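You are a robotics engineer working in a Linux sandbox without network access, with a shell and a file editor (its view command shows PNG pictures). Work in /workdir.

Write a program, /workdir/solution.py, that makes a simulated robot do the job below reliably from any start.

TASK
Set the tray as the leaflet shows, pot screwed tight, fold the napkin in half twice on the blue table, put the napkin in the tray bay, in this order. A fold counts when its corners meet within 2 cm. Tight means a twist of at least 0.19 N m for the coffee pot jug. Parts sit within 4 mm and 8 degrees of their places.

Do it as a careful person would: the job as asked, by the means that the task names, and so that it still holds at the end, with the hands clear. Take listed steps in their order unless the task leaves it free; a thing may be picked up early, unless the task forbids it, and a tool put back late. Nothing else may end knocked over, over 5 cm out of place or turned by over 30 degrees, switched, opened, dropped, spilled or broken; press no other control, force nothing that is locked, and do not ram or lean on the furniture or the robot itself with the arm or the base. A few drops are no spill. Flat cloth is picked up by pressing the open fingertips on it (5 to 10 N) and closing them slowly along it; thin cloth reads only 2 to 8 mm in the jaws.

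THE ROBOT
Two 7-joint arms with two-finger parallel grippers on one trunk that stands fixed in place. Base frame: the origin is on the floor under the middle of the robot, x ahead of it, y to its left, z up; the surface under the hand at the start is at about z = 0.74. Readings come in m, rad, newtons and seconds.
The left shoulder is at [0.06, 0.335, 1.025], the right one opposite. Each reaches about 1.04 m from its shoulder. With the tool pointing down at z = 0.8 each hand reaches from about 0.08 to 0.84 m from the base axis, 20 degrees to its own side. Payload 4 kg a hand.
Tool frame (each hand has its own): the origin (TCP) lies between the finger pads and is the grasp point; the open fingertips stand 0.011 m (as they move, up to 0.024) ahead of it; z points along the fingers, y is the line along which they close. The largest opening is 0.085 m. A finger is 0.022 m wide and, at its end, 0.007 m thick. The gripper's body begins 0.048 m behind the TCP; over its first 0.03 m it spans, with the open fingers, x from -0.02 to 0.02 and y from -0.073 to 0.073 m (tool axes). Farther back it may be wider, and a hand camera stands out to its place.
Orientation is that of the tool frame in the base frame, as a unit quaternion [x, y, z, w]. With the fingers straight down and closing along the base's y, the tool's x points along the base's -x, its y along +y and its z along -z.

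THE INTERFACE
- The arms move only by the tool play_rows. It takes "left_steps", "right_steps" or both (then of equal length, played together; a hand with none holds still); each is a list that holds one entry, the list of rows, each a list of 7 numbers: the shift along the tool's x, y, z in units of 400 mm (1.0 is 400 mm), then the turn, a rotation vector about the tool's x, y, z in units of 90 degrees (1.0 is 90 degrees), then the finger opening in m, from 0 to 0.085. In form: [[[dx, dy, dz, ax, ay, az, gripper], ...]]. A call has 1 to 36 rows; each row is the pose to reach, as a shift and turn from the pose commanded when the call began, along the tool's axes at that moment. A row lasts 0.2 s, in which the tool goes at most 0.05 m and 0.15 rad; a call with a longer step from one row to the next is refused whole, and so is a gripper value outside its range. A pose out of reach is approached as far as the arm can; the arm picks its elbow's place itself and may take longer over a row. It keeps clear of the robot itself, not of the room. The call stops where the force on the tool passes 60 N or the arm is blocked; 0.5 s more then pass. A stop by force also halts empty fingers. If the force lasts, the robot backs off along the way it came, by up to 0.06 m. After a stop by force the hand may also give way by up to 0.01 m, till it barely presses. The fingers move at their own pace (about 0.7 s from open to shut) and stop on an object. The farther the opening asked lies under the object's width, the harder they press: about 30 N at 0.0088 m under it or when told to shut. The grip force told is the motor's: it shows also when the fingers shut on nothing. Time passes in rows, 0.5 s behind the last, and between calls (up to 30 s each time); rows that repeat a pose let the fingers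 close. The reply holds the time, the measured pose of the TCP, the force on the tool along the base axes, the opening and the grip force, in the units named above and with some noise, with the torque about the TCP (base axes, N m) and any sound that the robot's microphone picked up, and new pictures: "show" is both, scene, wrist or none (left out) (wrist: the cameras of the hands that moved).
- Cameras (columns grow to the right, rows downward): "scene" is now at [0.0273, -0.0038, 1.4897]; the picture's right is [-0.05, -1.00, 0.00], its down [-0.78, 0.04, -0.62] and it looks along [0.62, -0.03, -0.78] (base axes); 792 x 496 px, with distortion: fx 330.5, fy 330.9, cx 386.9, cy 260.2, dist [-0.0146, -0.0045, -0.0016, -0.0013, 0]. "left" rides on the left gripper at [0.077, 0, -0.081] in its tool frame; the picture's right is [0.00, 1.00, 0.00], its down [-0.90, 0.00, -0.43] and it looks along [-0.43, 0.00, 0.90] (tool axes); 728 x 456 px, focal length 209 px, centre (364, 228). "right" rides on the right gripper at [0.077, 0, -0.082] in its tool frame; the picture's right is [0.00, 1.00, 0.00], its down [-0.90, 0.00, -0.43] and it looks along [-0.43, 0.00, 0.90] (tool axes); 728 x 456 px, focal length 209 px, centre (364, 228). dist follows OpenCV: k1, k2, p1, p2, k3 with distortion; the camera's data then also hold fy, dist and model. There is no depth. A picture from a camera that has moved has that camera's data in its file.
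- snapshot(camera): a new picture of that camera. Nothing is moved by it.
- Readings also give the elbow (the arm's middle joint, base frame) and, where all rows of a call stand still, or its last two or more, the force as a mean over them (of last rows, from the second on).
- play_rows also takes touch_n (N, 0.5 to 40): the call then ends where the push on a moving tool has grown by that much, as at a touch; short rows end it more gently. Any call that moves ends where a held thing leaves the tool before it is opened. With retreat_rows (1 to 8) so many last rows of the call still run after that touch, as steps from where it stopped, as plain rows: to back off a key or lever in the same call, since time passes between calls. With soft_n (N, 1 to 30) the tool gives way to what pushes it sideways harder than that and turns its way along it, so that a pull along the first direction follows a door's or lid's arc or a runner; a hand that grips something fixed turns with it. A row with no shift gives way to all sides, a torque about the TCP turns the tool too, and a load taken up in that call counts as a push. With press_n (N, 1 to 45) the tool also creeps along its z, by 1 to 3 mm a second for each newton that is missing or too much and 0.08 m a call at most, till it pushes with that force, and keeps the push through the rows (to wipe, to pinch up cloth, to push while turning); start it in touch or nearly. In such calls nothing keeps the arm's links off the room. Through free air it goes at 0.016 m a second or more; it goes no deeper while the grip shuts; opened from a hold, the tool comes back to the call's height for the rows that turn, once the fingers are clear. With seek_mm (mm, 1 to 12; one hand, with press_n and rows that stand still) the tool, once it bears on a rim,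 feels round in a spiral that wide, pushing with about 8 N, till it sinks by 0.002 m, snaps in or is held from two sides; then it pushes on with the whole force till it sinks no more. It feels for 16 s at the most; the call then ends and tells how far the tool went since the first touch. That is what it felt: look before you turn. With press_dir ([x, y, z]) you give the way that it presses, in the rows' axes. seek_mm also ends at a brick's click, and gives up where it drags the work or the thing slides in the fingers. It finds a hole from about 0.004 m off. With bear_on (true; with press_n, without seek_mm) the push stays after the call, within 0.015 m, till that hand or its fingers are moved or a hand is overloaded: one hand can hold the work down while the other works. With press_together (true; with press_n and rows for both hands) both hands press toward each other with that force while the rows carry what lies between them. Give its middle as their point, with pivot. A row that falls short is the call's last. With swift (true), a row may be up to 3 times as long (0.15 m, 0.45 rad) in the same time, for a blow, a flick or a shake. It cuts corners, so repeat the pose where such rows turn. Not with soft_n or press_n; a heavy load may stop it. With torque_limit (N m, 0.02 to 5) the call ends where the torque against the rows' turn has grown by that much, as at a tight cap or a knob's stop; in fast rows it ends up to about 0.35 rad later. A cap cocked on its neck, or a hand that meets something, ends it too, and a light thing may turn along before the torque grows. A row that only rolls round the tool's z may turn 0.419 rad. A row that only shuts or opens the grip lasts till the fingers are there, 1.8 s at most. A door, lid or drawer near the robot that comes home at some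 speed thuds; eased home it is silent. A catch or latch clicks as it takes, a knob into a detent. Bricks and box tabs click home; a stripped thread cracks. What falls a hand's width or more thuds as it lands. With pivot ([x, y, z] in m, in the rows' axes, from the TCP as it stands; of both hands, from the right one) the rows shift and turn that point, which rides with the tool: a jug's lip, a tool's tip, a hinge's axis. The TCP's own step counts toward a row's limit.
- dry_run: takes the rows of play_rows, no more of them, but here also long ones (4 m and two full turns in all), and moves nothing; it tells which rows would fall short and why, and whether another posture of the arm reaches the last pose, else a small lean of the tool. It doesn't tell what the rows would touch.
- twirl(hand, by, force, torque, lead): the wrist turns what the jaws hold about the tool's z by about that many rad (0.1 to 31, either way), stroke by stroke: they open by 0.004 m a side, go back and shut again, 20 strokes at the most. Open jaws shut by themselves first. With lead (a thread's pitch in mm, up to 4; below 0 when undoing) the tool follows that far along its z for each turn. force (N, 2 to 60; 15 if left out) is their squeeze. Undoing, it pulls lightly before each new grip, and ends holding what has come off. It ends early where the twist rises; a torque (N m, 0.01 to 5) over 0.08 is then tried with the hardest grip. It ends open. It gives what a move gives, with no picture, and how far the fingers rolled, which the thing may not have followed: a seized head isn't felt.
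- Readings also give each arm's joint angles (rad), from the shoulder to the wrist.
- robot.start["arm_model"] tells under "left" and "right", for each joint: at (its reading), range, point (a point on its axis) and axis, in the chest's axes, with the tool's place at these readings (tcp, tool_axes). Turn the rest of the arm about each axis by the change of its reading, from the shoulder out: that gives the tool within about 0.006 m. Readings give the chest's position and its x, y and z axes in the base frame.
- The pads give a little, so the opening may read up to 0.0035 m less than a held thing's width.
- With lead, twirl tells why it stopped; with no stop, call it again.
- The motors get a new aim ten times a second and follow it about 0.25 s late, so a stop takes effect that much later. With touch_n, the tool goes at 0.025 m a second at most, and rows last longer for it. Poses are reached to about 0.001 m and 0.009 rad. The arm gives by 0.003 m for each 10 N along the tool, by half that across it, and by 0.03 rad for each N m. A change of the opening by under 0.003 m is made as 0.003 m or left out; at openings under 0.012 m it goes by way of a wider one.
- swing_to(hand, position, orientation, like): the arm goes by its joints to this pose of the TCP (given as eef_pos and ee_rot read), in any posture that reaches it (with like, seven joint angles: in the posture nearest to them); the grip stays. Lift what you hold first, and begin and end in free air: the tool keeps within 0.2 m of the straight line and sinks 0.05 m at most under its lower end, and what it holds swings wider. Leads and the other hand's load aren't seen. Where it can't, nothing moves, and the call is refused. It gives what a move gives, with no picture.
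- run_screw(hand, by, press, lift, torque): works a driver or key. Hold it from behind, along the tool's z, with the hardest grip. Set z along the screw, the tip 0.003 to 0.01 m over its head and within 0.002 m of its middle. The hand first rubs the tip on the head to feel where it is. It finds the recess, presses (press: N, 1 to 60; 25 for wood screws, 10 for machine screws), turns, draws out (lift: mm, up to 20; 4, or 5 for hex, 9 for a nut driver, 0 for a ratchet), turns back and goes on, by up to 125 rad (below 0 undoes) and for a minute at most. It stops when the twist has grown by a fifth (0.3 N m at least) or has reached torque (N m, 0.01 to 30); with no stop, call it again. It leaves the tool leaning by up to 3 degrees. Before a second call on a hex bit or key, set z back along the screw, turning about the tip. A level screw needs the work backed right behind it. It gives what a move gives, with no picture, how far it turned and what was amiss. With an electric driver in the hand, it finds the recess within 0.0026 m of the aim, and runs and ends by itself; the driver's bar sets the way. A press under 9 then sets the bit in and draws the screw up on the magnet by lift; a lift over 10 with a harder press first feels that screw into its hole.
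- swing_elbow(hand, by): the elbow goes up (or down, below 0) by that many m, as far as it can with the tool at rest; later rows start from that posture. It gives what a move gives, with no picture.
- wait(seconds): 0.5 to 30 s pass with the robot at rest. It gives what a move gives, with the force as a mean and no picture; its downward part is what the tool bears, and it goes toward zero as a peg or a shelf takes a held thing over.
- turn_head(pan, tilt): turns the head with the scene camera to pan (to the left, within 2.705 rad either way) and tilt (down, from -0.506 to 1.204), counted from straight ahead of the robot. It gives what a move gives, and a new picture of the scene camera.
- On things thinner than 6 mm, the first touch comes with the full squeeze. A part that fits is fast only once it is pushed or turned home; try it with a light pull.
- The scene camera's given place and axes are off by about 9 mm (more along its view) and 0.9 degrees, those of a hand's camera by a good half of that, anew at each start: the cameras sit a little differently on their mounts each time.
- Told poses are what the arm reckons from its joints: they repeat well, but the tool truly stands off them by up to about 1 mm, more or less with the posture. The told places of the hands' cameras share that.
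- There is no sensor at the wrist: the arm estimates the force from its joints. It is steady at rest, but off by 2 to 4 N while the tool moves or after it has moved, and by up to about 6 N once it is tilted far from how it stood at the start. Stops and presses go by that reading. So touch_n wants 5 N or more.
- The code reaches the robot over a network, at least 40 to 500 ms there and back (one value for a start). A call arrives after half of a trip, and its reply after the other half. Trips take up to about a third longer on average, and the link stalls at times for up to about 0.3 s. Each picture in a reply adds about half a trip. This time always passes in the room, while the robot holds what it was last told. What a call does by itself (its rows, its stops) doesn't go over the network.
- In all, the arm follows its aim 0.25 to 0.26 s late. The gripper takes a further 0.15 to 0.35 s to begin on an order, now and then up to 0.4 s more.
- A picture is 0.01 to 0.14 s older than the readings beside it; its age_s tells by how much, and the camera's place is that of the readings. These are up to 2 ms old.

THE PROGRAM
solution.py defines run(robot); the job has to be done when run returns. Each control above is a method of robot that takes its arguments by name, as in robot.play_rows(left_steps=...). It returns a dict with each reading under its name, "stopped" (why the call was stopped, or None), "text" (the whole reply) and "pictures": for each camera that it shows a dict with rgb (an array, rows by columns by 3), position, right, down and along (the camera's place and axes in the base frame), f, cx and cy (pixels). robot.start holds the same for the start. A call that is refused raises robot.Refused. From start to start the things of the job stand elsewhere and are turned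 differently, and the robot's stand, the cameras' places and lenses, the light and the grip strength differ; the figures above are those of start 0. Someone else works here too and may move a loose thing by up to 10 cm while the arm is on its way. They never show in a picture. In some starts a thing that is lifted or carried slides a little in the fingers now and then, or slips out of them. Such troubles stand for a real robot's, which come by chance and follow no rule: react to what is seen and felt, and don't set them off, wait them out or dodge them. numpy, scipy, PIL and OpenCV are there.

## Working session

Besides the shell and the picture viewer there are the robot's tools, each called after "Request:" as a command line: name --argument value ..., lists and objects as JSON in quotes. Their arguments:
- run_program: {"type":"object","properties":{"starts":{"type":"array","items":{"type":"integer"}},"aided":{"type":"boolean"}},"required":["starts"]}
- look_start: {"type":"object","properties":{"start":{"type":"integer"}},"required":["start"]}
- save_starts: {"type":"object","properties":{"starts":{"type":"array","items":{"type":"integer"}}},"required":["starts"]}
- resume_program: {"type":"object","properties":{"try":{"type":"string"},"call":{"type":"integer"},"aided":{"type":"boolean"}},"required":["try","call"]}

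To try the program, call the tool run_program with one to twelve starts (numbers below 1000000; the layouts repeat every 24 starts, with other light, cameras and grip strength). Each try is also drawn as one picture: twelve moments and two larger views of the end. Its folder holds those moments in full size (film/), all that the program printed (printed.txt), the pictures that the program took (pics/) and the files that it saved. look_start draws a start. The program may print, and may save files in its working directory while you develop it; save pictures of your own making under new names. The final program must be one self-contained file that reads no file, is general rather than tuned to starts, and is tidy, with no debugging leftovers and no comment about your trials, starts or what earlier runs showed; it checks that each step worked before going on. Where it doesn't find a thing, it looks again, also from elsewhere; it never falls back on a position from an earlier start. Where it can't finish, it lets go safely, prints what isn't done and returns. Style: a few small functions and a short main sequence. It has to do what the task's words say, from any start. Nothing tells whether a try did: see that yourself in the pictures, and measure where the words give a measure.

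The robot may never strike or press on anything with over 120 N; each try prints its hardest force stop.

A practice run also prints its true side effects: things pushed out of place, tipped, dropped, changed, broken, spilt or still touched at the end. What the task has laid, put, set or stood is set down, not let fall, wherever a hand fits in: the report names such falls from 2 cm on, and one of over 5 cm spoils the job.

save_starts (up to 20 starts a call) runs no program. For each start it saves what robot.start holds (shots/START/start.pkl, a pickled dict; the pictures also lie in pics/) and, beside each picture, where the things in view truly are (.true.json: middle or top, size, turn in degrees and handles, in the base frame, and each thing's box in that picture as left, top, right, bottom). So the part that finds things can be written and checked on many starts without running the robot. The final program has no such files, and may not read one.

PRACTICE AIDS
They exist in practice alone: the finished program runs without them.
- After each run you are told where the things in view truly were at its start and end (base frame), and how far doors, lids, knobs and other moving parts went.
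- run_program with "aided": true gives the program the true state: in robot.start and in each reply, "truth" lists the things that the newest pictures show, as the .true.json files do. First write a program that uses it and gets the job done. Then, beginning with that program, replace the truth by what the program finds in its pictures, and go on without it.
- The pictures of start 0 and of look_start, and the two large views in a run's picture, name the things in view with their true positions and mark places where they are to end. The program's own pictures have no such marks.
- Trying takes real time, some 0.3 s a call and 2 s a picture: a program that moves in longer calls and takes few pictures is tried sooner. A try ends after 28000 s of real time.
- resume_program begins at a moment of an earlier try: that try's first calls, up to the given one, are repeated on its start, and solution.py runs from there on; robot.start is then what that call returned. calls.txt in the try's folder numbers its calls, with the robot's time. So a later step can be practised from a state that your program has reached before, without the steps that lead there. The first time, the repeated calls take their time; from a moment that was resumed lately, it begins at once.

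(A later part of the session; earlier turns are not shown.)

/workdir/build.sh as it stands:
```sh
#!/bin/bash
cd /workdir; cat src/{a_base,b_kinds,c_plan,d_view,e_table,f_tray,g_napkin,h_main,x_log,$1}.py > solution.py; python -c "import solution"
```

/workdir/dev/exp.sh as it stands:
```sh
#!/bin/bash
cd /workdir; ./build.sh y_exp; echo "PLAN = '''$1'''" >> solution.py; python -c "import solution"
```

Request:
run_program --starts '[1227,1219,1205,1234,1203,1210,1229,1251,1253,1243,1258,1277]' --aided true

```text
start 1227: the program ran to its end; ended at 100 s after 38 calls; force stops 0; side effects: none; picture: runs/068_start1227/film.png
truly, at the start (base frame, m): coffee pot boiler middle [0.829, -0.126, 0.772], turned -115.0 degrees; coffee funnel middle [0.52, -0.388, 0.779], turned -96.0 degrees; filter gasket middle [0.512, -0.458, 0.762], turned -96.0 degrees; coffee pot lid middle [0.722, -0.093, 0.757], turned -93.0 degrees; demitasse middle [0.642, -0.683, 0.762], turned 11.0 degrees; demitasse middle [0.537, -0.553, 0.762], turned 161.0 degrees; blue sugar bowl middle [0.548, -0.074, 0.758], turned -85.0 degrees; sugar bowl lid middle [0.624, -0.128, 0.755], turned -107.0 degrees; coffee pot jug middle [0.529, -0.2, 0.775], turned 96.0 degrees; napkin middle [0.678, 0.186, 0.74], its own corners [[0.57, 0.38, 0.741], [0.487, 0.089, 0.741], [0.778, 0.0, 0.741], [0.86, 0.291, 0.742]], 100% lying open; blue table top [0.815, -0.15, 0.74], turned -90.0 degrees; tray bay top [0.72, -0.482, 0.745], turned -90.0 degrees; funnel rest middle [0.516, -0.423, 0.759], turned -96.0 degrees; coffee tray middle [0.72, -0.4, 0.75], turned -90.0 degrees
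truly, at the end (base frame, m): coffee pot boiler middle [0.829, -0.126, 0.772], turned -115.0 degrees; coffee funnel middle [0.52, -0.388, 0.779], turned -96.0 degrees; filter gasket middle [0.512, -0.458, 0.762], turned -96.0 degrees; coffee pot lid middle [0.722, -0.093, 0.757], turned -93.0 degrees; demitasse middle [0.642, -0.683, 0.762], turned 11.0 degrees; blue sugar bowl middle [0.548, -0.074, 0.758], turned -85.0 degrees; sugar bowl lid middle [0.624, -0.128, 0.755], turned -107.0 degrees; coffee pot jug middle [0.529, -0.2, 0.775], turned 96.0 degrees; napkin middle [0.503, 0.077, 0.745], its own corners [[0.417, 0.029, 0.736], [0.431, 0.018, 0.735], [0.435, 0.012, 0.733], [0.427, 0.02, 0.743]], 26% lying open; blue table top [0.815, -0.15, 0.74], turned -90.0 degrees; tray bay top [0.72, -0.482, 0.745], turned -90.0 degrees

start 1219: the program ran to its end; ended at 103 s after 38 calls; force stops 0; side effects: none; picture: runs/068_start1219/film.png
truly, at the start (base frame, m): coffee pot boiler middle [0.836, -0.073, 0.772], turned -102.0 degrees; coffee funnel middle [0.496, -0.315, 0.779], turned -97.0 degrees; filter gasket middle [0.487, -0.384, 0.762], turned -97.0 degrees; coffee pot lid middle [0.714, -0.078, 0.757], turned -68.0 degrees; demitasse middle [0.477, -0.476, 0.762], turned 150.0 degrees; demitasse middle [0.616, -0.626, 0.762], turned 51.0 degrees; blue sugar bowl middle [0.471, -0.034, 0.758], turned -80.0 degrees; sugar bowl lid middle [0.579, -0.07, 0.755], turned -172.0 degrees; coffee pot jug middle [0.487, -0.141, 0.775], turned 89.0 degrees; napkin middle [0.606, 0.219, 0.74], its own corners [[0.447, 0.374, 0.741], [0.452, 0.071, 0.741], [0.755, 0.07, 0.741], [0.751, 0.372, 0.742]], 100% lying open; blue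 table top [0.765, -0.1, 0.74], turned -90.0 degrees; tray bay top [0.67, -0.432, 0.745], turned -90.0 degrees; funnel rest middle [0.491, -0.35, 0.759], turned -97.0 degrees; coffee tray middle [0.67, -0.35, 0.75], turned -90.0 degrees
truly, at the end (base frame, m): coffee pot boiler middle [0.836, -0.073, 0.772], turned -102.0 degrees; coffee funnel middle [0.496, -0.315, 0.779], turned -97.0 degrees; filter gasket middle [0.487, -0.384, 0.762], turned -97.0 degrees; coffee pot lid middle [0.714, -0.078, 0.757], turned -68.0 degrees; demitasse middle [0.477, -0.476, 0.762], turned 150.0 degrees; blue sugar bowl middle [0.471, -0.034, 0.758], turned -80.0 degrees; sugar bowl lid middle [0.579, -0.07, 0.755], turned -172.0 degrees; coffee pot jug middle [0.487, -0.141, 0.775], turned 89.0 degrees; napkin middle [0.456, 0.073, 0.745], its own corners [[0.373, 0.018, 0.739], [0.383, 0.013, 0.737], [0.388, 0.007, 0.734], [0.379, 0.019, 0.745]], 26% lying open; blue table top [0.765, -0.1, 0.74], turned -90.0 degrees; tray bay top [0.67, -0.432, 0.745], turned -90.0 degrees; funnel rest middle [0.491, -0.35, 0.759], turned -97.0 degrees

start 1205: the program ran to its end; ended at 109 s after 45 calls; force stops 0; side effects: none; picture: runs/068_start1205/film.png
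truly, at the start (base frame, m): coffee pot boiler middle [0.7, -0.075, 0.772], turned -90.0 degrees; coffee funnel middle [0.425, -0.244, 0.779], turned -86.0 degrees; filter gasket middle [0.43, -0.314, 0.762], turned -86.0 degrees; coffee pot lid middle [0.603, -0.097, 0.757], turned -91.0 degrees; demitasse middle [0.455, -0.478, 0.762], turned -108.0 degrees; demitasse middle [0.472, -0.63, 0.762], turned 56.0 degrees; blue sugar bowl middle [0.847, -0.047, 0.758], turned 162.0 degrees; sugar bowl lid middle [0.548, -0.012, 0.755], turned -84.0 degrees; coffee pot jug middle [0.41, -0.106, 0.775], turned 100.0 degrees; napkin middle [0.571, 0.205, 0.74], its own corners [[0.374, 0.306, 0.741], [0.467, 0.019, 0.741], [0.758, 0.107, 0.741], [0.664, 0.394, 0.742]], 100% lying open; blue table top [0.715, -0.1, 0.74], turned -90.0 degrees; tray bay top [0.62, -0.432, 0.745], turned -90.0 degrees; coffee tray middle [0.62, -0.35, 0.75], turned -90.0 degrees; funnel rest middle [0.427, -0.279, 0.759], turned -86.0 degrees; coffee tray leaflet middle [0.889, -0.34, 0.873], turned -96.0 degrees
truly, at the end (base frame, m): coffee pot boiler middle [0.7, -0.075, 0.772], turned -90.0 degrees; coffee funnel middle [0.425, -0.244, 0.779], turned -86.0 degrees; filter gasket middle [0.43, -0.314, 0.762], turned -86.0 degrees; coffee pot lid middle [0.603, -0.097, 0.757], turned -91.0 degrees; demitasse middle [0.455, -0.478, 0.762], turned -108.0 degrees; sugar bowl lid middle [0.548, -0.012, 0.755], turned -84.0 degrees; coffee pot jug middle [0.41, -0.106, 0.775], turned 100.0 degrees; napkin middle [0.405, 0.08, 0.744], its own corners [[0.325, 0.022, 0.737], [0.332, 0.014, 0.737], [0.335, 0.01, 0.733], [0.335, 0.022, 0.743]], 27% lying open; blue table top [0.715,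 -0.1, 0.74], turned -90.0 degrees; tray bay top [0.62, -0.432, 0.745], turned -90.0 degrees; funnel rest middle [0.427, -0.279, 0.759], turned -86.0 degrees

start 1234: the program ran to its end; ended at 104 s after 45 calls; force stops 0; side effects: none; picture: runs/068_start1234/film.png
truly, at the start (base frame, m): coffee pot boiler middle [0.891, -0.11, 0.772], turned -92.0 degrees; coffee funnel middle [0.482, -0.268, 0.779], turned -85.0 degrees; filter gasket middle [0.488, -0.338, 0.762], turned -85.0 degrees; coffee pot lid middle [0.698, -0.054, 0.757], turned -78.0 degrees; demitasse middle [0.488, -0.432, 0.762], turned -109.0 degrees; demitasse middle [0.472, -0.583, 0.762], turned 137.0 degrees; blue sugar bowl middle [0.481, -0.033, 0.758], turned -105.0 degrees; sugar bowl lid middle [0.615, -0.082, 0.755], turned -90.0 degrees; coffee pot jug middle [0.473, -0.139, 0.775], turned -22.0 degrees; napkin middle [0.696, 0.169, 0.74], its own corners [[0.542, 0.329, 0.741], [0.537, 0.027, 0.741], [0.84, 0.015, 0.741], [0.846, 0.317, 0.742]], 100% lying open; blue table top [0.765, -0.1, 0.74], turned -90.0 degrees; tray bay top [0.67, -0.432, 0.745], turned -90.0 degrees; coffee tray middle [0.67, -0.35, 0.75], turned -90.0 degrees; funnel rest middle [0.485, -0.303, 0.759], turned -85.0 degrees; coffee tray leaflet middle [0.912, -0.403, 0.873], turned -88.0 degrees
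truly, at the end (base frame, m): coffee funnel middle [0.482, -0.268, 0.779], turned -85.0 degrees; filter gasket middle [0.488, -0.338, 0.762], turned -85.0 degrees; coffee pot lid middle [0.698, -0.054, 0.757], turned -78.0 degrees; demitasse middle [0.488, -0.432, 0.762], turned -109.0 degrees; blue sugar bowl middle [0.481, -0.033, 0.758], turned -105.0 degrees; sugar bowl lid middle [0.615, -0.082, 0.755], turned -90.0 degrees; coffee pot jug middle [0.473, -0.139, 0.775], turned -22.0 degrees; napkin middle [0.45, 0.072, 0.744], its own corners [[0.376, 0.012, 0.739], [0.386, -0.004, 0.738], [0.389, -0.006, 0.732], [0.381, 0.014, 0.748]], 27% lying open; blue table top [0.765, -0.1, 0.74], turned -90.0 degrees; tray bay top [0.67, -0.432, 0.745], turned -90.0 degrees; funnel rest middle [0.485, -0.303, 0.759], turned -85.0 degrees

start 1203: the program ran to its end; ended at 102 s after 38 calls; force stops 0; side effects: none; picture: runs/068_start1203/film.png
truly, at the start (base frame, m): coffee pot boiler middle [0.829, -0.126, 0.772], turned -115.0 degrees; coffee funnel middle [0.52, -0.388, 0.779], turned -96.0 degrees; filter gasket middle [0.512, -0.458, 0.762], turned -96.0 degrees; coffee pot lid middle [0.722, -0.093, 0.757], turned -93.0 degrees; demitasse middle [0.642, -0.683, 0.762], turned 11.0 degrees; demitasse middle [0.537, -0.553, 0.762], turned 161.0 degrees; blue sugar bowl middle [0.548, -0.074, 0.758], turned -85.0 degrees; sugar bowl lid middle [0.624, -0.128, 0.755], turned -107.0 degrees; coffee pot jug middle [0.529, -0.2, 0.775], turned 96.0 degrees; napkin middle [0.678, 0.186, 0.74], its own corners [[0.57, 0.38, 0.741], [0.487, 0.089, 0.741], [0.778, 0.0, 0.741], [0.86, 0.291, 0.742]], 100% lying open; blue table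 top [0.815, -0.15, 0.74], turned -90.0 degrees; tray bay top [0.72, -0.482, 0.745], turned -90.0 degrees; funnel rest middle [0.516, -0.423, 0.759], turned -96.0 degrees; coffee tray middle [0.72, -0.4, 0.75], turned -90.0 degrees
truly, at the end (base frame, m): coffee pot boiler middle [0.829, -0.126, 0.772], turned -115.0 degrees; coffee funnel middle [0.52, -0.388, 0.779], turned -96.0 degrees; filter gasket middle [0.512, -0.458, 0.762], turned -96.0 degrees; coffee pot lid middle [0.722, -0.093, 0.757], turned -93.0 degrees; blue sugar bowl middle [0.548, -0.074, 0.758], turned -85.0 degrees; sugar bowl lid middle [0.624, -0.128, 0.755], turned -107.0 degrees; coffee pot jug middle [0.529, -0.2, 0.775], turned 96.0 degrees; napkin middle [0.509, 0.08, 0.744], its own corners [[0.436, 0.008, 0.737], [0.433, 0.015, 0.736], [0.437, 0.012, 0.733], [0.44, 0.014, 0.743]], 26% lying open; blue table top [0.815, -0.15, 0.74], turned -90.0 degrees; tray bay top [0.72, -0.482, 0.745], turned -90.0 degrees

start 1210: the program ran to its end; ended at 109 s after 38 calls; force stops 0; side effects: none; picture: runs/068_start1210/film.png
truly, at the start (base frame, m): coffee pot boiler middle [0.891, -0.11, 0.772], turned -92.0 degrees; coffee funnel middle [0.482, -0.268, 0.779], turned -85.0 degrees; filter gasket middle [0.488, -0.338, 0.762], turned -85.0 degrees; coffee pot lid middle [0.698, -0.054, 0.757], turned -78.0 degrees; demitasse middle [0.488, -0.432, 0.762], turned -109.0 degrees; demitasse middle [0.472, -0.583, 0.762], turned 137.0 degrees; blue sugar bowl middle [0.481, -0.033, 0.758], turned -105.0 degrees; sugar bowl lid middle [0.615, -0.082, 0.755], turned -90.0 degrees; coffee pot jug middle [0.473, -0.139, 0.775], turned -22.0 degrees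; napkin middle [0.696, 0.169, 0.74], its own corners [[0.542, 0.329, 0.741], [0.537, 0.027, 0.741], [0.84, 0.015, 0.741], [0.846, 0.317, 0.742]], 100% lying open; blue table top [0.765, -0.1, 0.74], turned -90.0 degrees; tray bay top [0.67, -0.432, 0.745], turned -90.0 degrees; funnel rest middle [0.485, -0.303, 0.759], turned -85.0 degrees; coffee tray middle [0.67, -0.35, 0.75], turned -90.0 degrees
truly, at the end (base frame, m): coffee funnel middle [0.482, -0.268, 0.779], turned -85.0 degrees; filter gasket middle [0.488, -0.338, 0.762], turned -85.0 degrees; coffee pot lid middle [0.698, -0.054, 0.757], turned -78.0 degrees; demitasse middle [0.488, -0.432, 0.762], turned -109.0 degrees; blue sugar bowl middle [0.481, -0.033, 0.758], turned -105.0 degrees; sugar bowl lid middle [0.615, -0.082, 0.755], turned -90.0 degrees; coffee pot jug middle [0.473, -0.139, 0.775], turned -22.0 degrees; napkin middle [0.464, 0.079, 0.745], its own corners [[0.382, 0.002, 0.735], [0.379, 0.021, 0.736], [0.381, 0.02, 0.731], [0.493, 0.142, 0.764]], 26% lying open; blue table top [0.765, -0.1, 0.74], turned -90.0 degrees; tray bay top [0.67, -0.432, 0.745], turned -90.0 degrees; funnel rest middle [0.485, -0.303, 0.759], turned -85.0 degrees

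start 1229: the program ran to its end; ended at 113 s after 45 calls; force stops 0; side effects: none; picture: runs/068_start1229/film.png
truly, at the start (base frame, m): coffee pot boiler middle [0.7, -0.075, 0.772], turned -90.0 degrees; coffee funnel middle [0.425, -0.244, 0.779], turned -86.0 degrees; filter gasket middle [0.43, -0.314, 0.762], turned -86.0 degrees; coffee pot lid middle [0.603, -0.097, 0.757], turned -91.0 degrees; demitasse middle [0.455, -0.478, 0.762], turned -108.0 degrees; demitasse middle [0.472, -0.629, 0.762], turned 56.0 degrees; blue sugar bowl middle [0.847, -0.047, 0.758], turned 162.0 degrees; sugar bowl lid middle [0.548, -0.012, 0.755], turned -84.0 degrees; coffee pot jug middle [0.41, -0.106, 0.775], turned 100.0 degrees; napkin middle [0.571, 0.205, 0.74], its own corners [[0.374, 0.306, 0.741], [0.467, 0.019, 0.741], [0.758, 0.108, 0.741], [0.664, 0.395, 0.742]], 100% lying open; blue table top [0.715, -0.1, 0.74], turned -90.0 degrees; tray bay top [0.62, -0.432, 0.745], turned -90.0 degrees; coffee tray middle [0.62, -0.35, 0.75], turned -90.0 degrees; funnel rest middle [0.427, -0.279, 0.759], turned -86.0 degrees; coffee tray leaflet middle [0.889, -0.34, 0.873], turned -96.0 degrees
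truly, at the end (base frame, m): coffee pot boiler middle [0.7, -0.075, 0.772], turned -90.0 degrees; coffee funnel middle [0.425, -0.244, 0.779], turned -86.0 degrees; filter gasket middle [0.43, -0.314, 0.762], turned -86.0 degrees; coffee pot lid middle [0.603, -0.097, 0.757], turned -91.0 degrees; demitasse middle [0.455, -0.478, 0.762], turned -108.0 degrees; sugar bowl lid middle [0.548, -0.012, 0.755], turned -84.0 degrees; coffee pot jug middle [0.41, -0.106, 0.775], turned 100.0 degrees; napkin middle [0.398, 0.072, 0.743], its own corners [[0.329, 0.012, 0.719], [0.331, 0.005, 0.72], [0.333, 0.004, 0.72], [0.33, 0.011, 0.735]], 26% lying open; blue table top [0.715, -0.1, 0.74], turned -90.0 degrees; tray bay top [0.62, -0.432, 0.745], turned -90.0 degrees; funnel rest middle [0.427, -0.279, 0.759], turned -86.0 degrees

start 1251: the program ran to its end; ended at 108 s after 38 calls; force stops 0; side effects: none; picture: runs/068_start1251/film.png
truly, at the start (base frame, m): coffee pot boiler middle [0.829, -0.126, 0.772], turned -115.0 degrees; coffee funnel middle [0.52, -0.388, 0.779], turned -96.0 degrees; filter gasket middle [0.512, -0.458, 0.762], turned -96.0 degrees; coffee pot lid middle [0.722, -0.093, 0.757], turned -93.0 degrees; demitasse middle [0.642, -0.683, 0.762], turned 11.0 degrees; demitasse middle [0.537, -0.553, 0.762], turned 161.0 degrees; blue sugar bowl middle [0.548, -0.074, 0.758], turned -85.0 degrees; sugar bowl lid middle [0.624, -0.128, 0.755], turned -107.0 degrees; coffee pot jug middle [0.529, -0.2, 0.775], turned 96.0 degrees; napkin middle [0.678, 0.186, 0.74], its own corners [[0.57, 0.38, 0.741], [0.487, 0.089, 0.741], [0.778, 0.0, 0.741], [0.86, 0.291, 0.742]], 100% lying open; blue table top [0.815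, -0.15, 0.74], turned -90.0 degrees; tray bay top [0.72, -0.482, 0.745], turned -90.0 degrees; funnel rest middle [0.516, -0.423, 0.759], turned -96.0 degrees; coffee tray middle [0.72, -0.4, 0.75], turned -90.0 degrees
truly, at the end (base frame, m): coffee pot boiler middle [0.829, -0.126, 0.772], turned -115.0 degrees; coffee funnel middle [0.52, -0.388, 0.779], turned -96.0 degrees; filter gasket middle [0.512, -0.458, 0.762], turned -96.0 degrees; coffee pot lid middle [0.722, -0.093, 0.757], turned -93.0 degrees; blue sugar bowl middle [0.548, -0.074, 0.758], turned -85.0 degrees; sugar bowl lid middle [0.624, -0.128, 0.755], turned -107.0 degrees; coffee pot jug middle [0.529, -0.2, 0.775], turned 96.0 degrees; napkin middle [0.508, 0.075, 0.745], its own corners [[0.43, 0.022, 0.74], [0.431, 0.016, 0.737], [0.434, 0.012, 0.733], [0.434, 0.019, 0.745]], 26% lying open; blue table top [0.815, -0.15, 0.74], turned -90.0 degrees; tray bay top [0.72, -0.482, 0.745], turned -90.0 degrees

start 1253: the program ran to its end; ended at 106 s after 38 calls; force stops 0; side effects: none; picture: runs/068_start1253/film.png
truly, at the start (base frame, m): coffee pot boiler middle [0.7, -0.075, 0.772], turned -90.0 degrees; coffee funnel middle [0.425, -0.244, 0.779], turned -86.0 degrees; filter gasket middle [0.43, -0.314, 0.762], turned -86.0 degrees; coffee pot lid middle [0.603, -0.097, 0.757], turned -91.0 degrees; demitasse middle [0.455, -0.478, 0.762], turned -108.0 degrees; demitasse middle [0.472, -0.63, 0.762], turned 56.0 degrees; blue sugar bowl middle [0.847, -0.047, 0.758], turned 162.0 degrees; sugar bowl lid middle [0.548, -0.012, 0.755], turned -84.0 degrees; coffee pot jug middle [0.41, -0.106, 0.775], turned 100.0 degrees; napkin middle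 [0.571, 0.205, 0.74], its own corners [[0.374, 0.306, 0.741], [0.467, 0.019, 0.741], [0.758, 0.107, 0.741], [0.664, 0.394, 0.742]], 100% lying open; blue table top [0.715, -0.1, 0.74], turned -90.0 degrees; tray bay top [0.62, -0.432, 0.745], turned -90.0 degrees; coffee tray middle [0.62, -0.35, 0.75], turned -90.0 degrees; funnel rest middle [0.427, -0.279, 0.759], turned -86.0 degrees; coffee tray leaflet middle [0.889, -0.34, 0.873], turned -96.0 degrees
truly, at the end (base frame, m): coffee pot boiler middle [0.7, -0.075, 0.772], turned -90.0 degrees; coffee funnel middle [0.425, -0.244, 0.779], turned -86.0 degrees; filter gasket middle [0.43, -0.314, 0.762], turned -86.0 degrees; coffee pot lid middle [0.603, -0.097, 0.757], turned -91.0 degrees; demitasse middle [0.455, -0.478, 0.762], turned -108.0 degrees; sugar bowl lid middle [0.548, -0.012, 0.755], turned -84.0 degrees; coffee pot jug middle [0.41, -0.106, 0.775], turned 100.0 degrees; napkin middle [0.411, 0.08, 0.745], its own corners [[0.34, 0.015, 0.741], [0.33, 0.018, 0.739], [0.333, 0.013, 0.735], [0.339, 0.021, 0.746]], 27% lying open; blue table top [0.715, -0.1, 0.74], turned -90.0 degrees; tray bay top [0.62, -0.432, 0.745], turned -90.0 degrees; funnel rest middle [0.427, -0.279, 0.759], turned -86.0 degrees

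start 1243: the program ran to its end; ended at 104 s after 38 calls; force stops 0; side effects: none; picture: runs/068_start1243/film.png
truly, at the start (base frame, m): coffee pot boiler middle [0.836, -0.073, 0.772], turned -102.0 degrees; coffee funnel middle [0.496, -0.315, 0.779], turned -97.0 degrees; filter gasket middle [0.487, -0.384, 0.762], turned -97.0 degrees; coffee pot lid middle [0.714, -0.078, 0.757], turned -68.0 degrees; demitasse middle [0.477, -0.476, 0.762], turned 150.0 degrees; demitasse middle [0.616, -0.626, 0.762], turned 51.0 degrees; blue sugar bowl middle [0.471, -0.034, 0.758], turned -80.0 degrees; sugar bowl lid middle [0.579, -0.07, 0.755], turned -172.0 degrees; coffee pot jug middle [0.487, -0.141, 0.775], turned 89.0 degrees; napkin middle [0.606, 0.219, 0.74], its own corners [[0.447, 0.374, 0.741], [0.452, 0.071, 0.741], [0.755, 0.07, 0.741], [0.751, 0.372, 0.742]], 100% lying open; blue table top [0.765, -0.1, 0.74], turned -90.0 degrees; tray bay top [0.67, -0.432, 0.745], turned -90.0 degrees; funnel rest middle [0.491, -0.35, 0.759], turned -97.0 degrees; coffee tray middle [0.67, -0.35, 0.75], turned -90.0 degrees
truly, at the end (base frame, m): coffee funnel middle [0.496, -0.315, 0.779], turned -97.0 degrees; filter gasket middle [0.487, -0.384, 0.762], turned -97.0 degrees; coffee pot lid middle [0.714, -0.078, 0.757], turned -68.0 degrees; demitasse middle [0.477, -0.476, 0.762], turned 150.0 degrees; blue sugar bowl middle [0.471, -0.034, 0.758], turned -80.0 degrees; sugar bowl lid middle [0.579, -0.07, 0.755], turned -172.0 degrees; coffee pot jug middle [0.487, -0.141, 0.775], turned 89.0 degrees; napkin middle [0.455, 0.075, 0.744], its own corners [[0.374, 0.02, 0.734], [0.38, 0.017, 0.733], [0.382, 0.013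, 0.732], [0.381, 0.017, 0.741]], 26% lying open; blue table top [0.765, -0.1, 0.74], turned -90.0 degrees; tray bay top [0.67, -0.432, 0.745], turned -90.0 degrees; funnel rest middle [0.491, -0.35, 0.759], turned -97.0 degrees

start 1258: the program ran to its end; ended at 106 s after 45 calls; force stops 0; side effects: none; picture: runs/068_start1258/film.png
truly, at the start (base frame, m): coffee pot boiler middle [0.891, -0.11, 0.772], turned -92.0 degrees; coffee funnel middle [0.482, -0.268, 0.779], turned -85.0 degrees; filter gasket middle [0.488, -0.338, 0.762], turned -85.0 degrees; coffee pot lid middle [0.698, -0.054, 0.757], turned -78.0 degrees; demitasse middle [0.488, -0.432, 0.762], turned -109.0 degrees; demitasse middle [0.472, -0.583, 0.762], turned 137.0 degrees; blue sugar bowl middle [0.481, -0.033, 0.758], turned -105.0 degrees; sugar bowl lid middle [0.615, -0.082, 0.755], turned -90.0 degrees; coffee pot jug middle [0.473, -0.139, 0.775], turned -22.0 degrees; napkin middle [0.696, 0.169, 0.74], its own corners [[0.542, 0.329, 0.741], [0.537, 0.027, 0.741], [0.84, 0.015, 0.741], [0.846, 0.317, 0.742]], 100% lying open; blue table top [0.765, -0.1, 0.74], turned -90.0 degrees; tray bay top [0.67, -0.432, 0.745], turned -90.0 degrees; funnel rest middle [0.485, -0.303, 0.759], turned -85.0 degrees; coffee tray middle [0.67, -0.35, 0.75], turned -90.0 degrees; coffee tray leaflet middle [0.912, -0.403, 0.873], turned -88.0 degrees
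truly, at the end (base frame, m): coffee funnel middle [0.482, -0.268, 0.779], turned -85.0 degrees; filter gasket middle [0.488, -0.338, 0.762], turned -85.0 degrees; coffee pot lid middle [0.698, -0.054, 0.757], turned -78.0 degrees; demitasse middle [0.488, -0.432, 0.762], turned -109.0 degrees; blue sugar bowl middle [0.481, -0.033, 0.758], turned -105.0 degrees; sugar bowl lid middle [0.615, -0.082, 0.755], turned -90.0 degrees; coffee pot jug middle [0.473, -0.139, 0.775], turned -22.0 degrees; napkin middle [0.447, 0.073, 0.742], its own corners [[0.371, 0.02, 0.724], [0.383, -0.002, 0.731], [0.387, -0.002, 0.729], [0.381, 0.01, 0.734]], 26% lying open; blue table top [0.765, -0.1, 0.74], turned -90.0 degrees; tray bay top [0.67, -0.432, 0.745], turned -90.0 degrees; funnel rest middle [0.485, -0.303, 0.759], turned -85.0 degrees

start 1277: the program ran to its end; ended at 111 s after 38 calls; force stops 0; side effects: none; picture: runs/068_start1277/film.png
truly, at the start (base frame, m): coffee pot boiler middle [0.7, -0.075, 0.772], turned -90.0 degrees; coffee funnel middle [0.425, -0.244, 0.779], turned -86.0 degrees; filter gasket middle [0.43, -0.314, 0.762], turned -86.0 degrees; coffee pot lid middle [0.603, -0.097, 0.757], turned -91.0 degrees; demitasse middle [0.455, -0.478, 0.762], turned -108.0 degrees; demitasse middle [0.472, -0.629, 0.762], turned 56.0 degrees; blue sugar bowl middle [0.847, -0.047, 0.758], turned 162.0 degrees; sugar bowl lid middle [0.548, -0.012, 0.755], turned -84.0 degrees; coffee pot jug middle [0.41, -0.106, 0.775], turned 100.0 degrees; napkin middle [0.571, 0.205, 0.74], its own corners [[0.374, 0.306, 0.741], [0.467, 0.019, 0.741], [0.758, 0.108, 0.741], [0.664, 0.395, 0.742]], 100% lying open; tray bay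 top [0.62, -0.432, 0.745], turned -90.0 degrees; funnel rest middle [0.427, -0.279, 0.759], turned -86.0 degrees; coffee tray middle [0.62, -0.35, 0.75], turned -90.0 degrees
truly, at the end (base frame, m): coffee pot boiler middle [0.7, -0.075, 0.772], turned -90.0 degrees; coffee funnel middle [0.425, -0.244, 0.779], turned -86.0 degrees; filter gasket middle [0.43, -0.314, 0.762], turned -86.0 degrees; coffee pot lid middle [0.603, -0.097, 0.757], turned -91.0 degrees; demitasse middle [0.455, -0.478, 0.762], turned -108.0 degrees; sugar bowl lid middle [0.548, -0.012, 0.755], turned -84.0 degrees; coffee pot jug middle [0.41, -0.106, 0.775], turned 100.0 degrees; napkin middle [0.408, 0.083, 0.744], its own corners [[0.328, 0.017, 0.734], [0.333, 0.017, 0.735], [0.337, 0.01, 0.734], [0.337, 0.027, 0.742]], 27% lying open; blue table top [0.715, -0.1, 0.74], turned -90.0 degrees; tray bay top [0.62, -0.432, 0.745], turned -90.0 degrees; funnel rest middle [0.427, -0.279, 0.759], turned -86.0 degrees
```

```bash
cd /workdir && python dev/s6.py 068
```

```text
== {'R': [-0.002, -0.008, 0.014], 'pin': None}
   1253 0.35 w2.9 slide [ -4   6] b149 fall [ -1 -18] S=15 x[ -3   7   6] y[  5   2   8] z[ -5  -1   1   6] 
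   1277 0.35 w3.1 slide [ -3   0] b148 fall [ -4 -12] S=19 x[ -4  -9   0] y[  7   7  17] z[ -6  -5  -6   2] 
   1210 0.40 w1.5 slide [ -4   5] b136 fall [ -2 -12] S=181 x[ -2   1 112] y[  1 -18 122] z[ -9  -4  -5  24] 
   1219 0.40 w2.3 slide [ -2   0] b144 fall [-15  -4] S=19 x[ -5 -15  -9] y[  6  11  12] z[ -6  -3  -1   5] 
   1243 0.40 w2.3 slide [ -5   4] b144 fall [-12  -4] S=11 x[ -2  -8  -1] y[  4   7   4] z[ -8  -7  -6   1] 
   1203 0.45 w2.4 slide [ -3   6] b149 fall [ -1  -9] S=11 x[ -4  -1   3] y[  3  -4   2] z[ -7  -4  -3   3] 
   1227 0.45 w2.0 slide [ -2  -1] b144 fall [-13   0] S=25 x[ -4 -18  -8] y[  6  17   8] z[ -7  -5  -4   3] 
   1251 0.45 w2.0 slide [ -3   3] b145 fall [ -5  -1] S=14 x[ -3  -4   0] y[  4  10   7] z[ -7  -3   0   5] 
   t-b [ 5.2 11. ] [20.6 15.8] best shift (3, -6) table [ 11  12  14  14  16  16  19 181] bay []
== {'R': [0.005, -0.005, 0.014], 'pin': [0.035, 0.008, 0.45]}
   1205 0.35 w2.4 slide [ -2  -1] b149 fall [-12  -4] S=16 x[ -3 -10   0] y[  4  12  12] z[ -7  -3  -3   3] 
   1229 0.35 w2.4 slide [ -4  -2] b145 fall [-19  -5] S=17 x[ -2  -4  -3] y[  1   8   7] z[-20 -20 -21  -5] 
   1234 0.40 w2.0 slide [  3 -15] b155 fall [-16  -6] S=27 x[ -3 -13  -8] y[  2  18  20] z[ -8  -2  -1   8] 
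   1258 0.40 w2.4 slide [  0 -12] b152 fall [-20  -4] S=28 x[ -4 -16  -6] y[  0  22  12] z[-11  -9 -16  -6] 
   t-b [-6. 13.] [3.  4.6] best shift (5, -13) table [ 12  17  17  18] bay []
```

```bash
cd /workdir; dev/exp.sh "V.update(bay=1, rise=(M, [0, .04, .072, .088, .087, .017, 0]), R=[0.004, -0.001, pick(0.014, 0.019)])"
```

```text
(no output)
```

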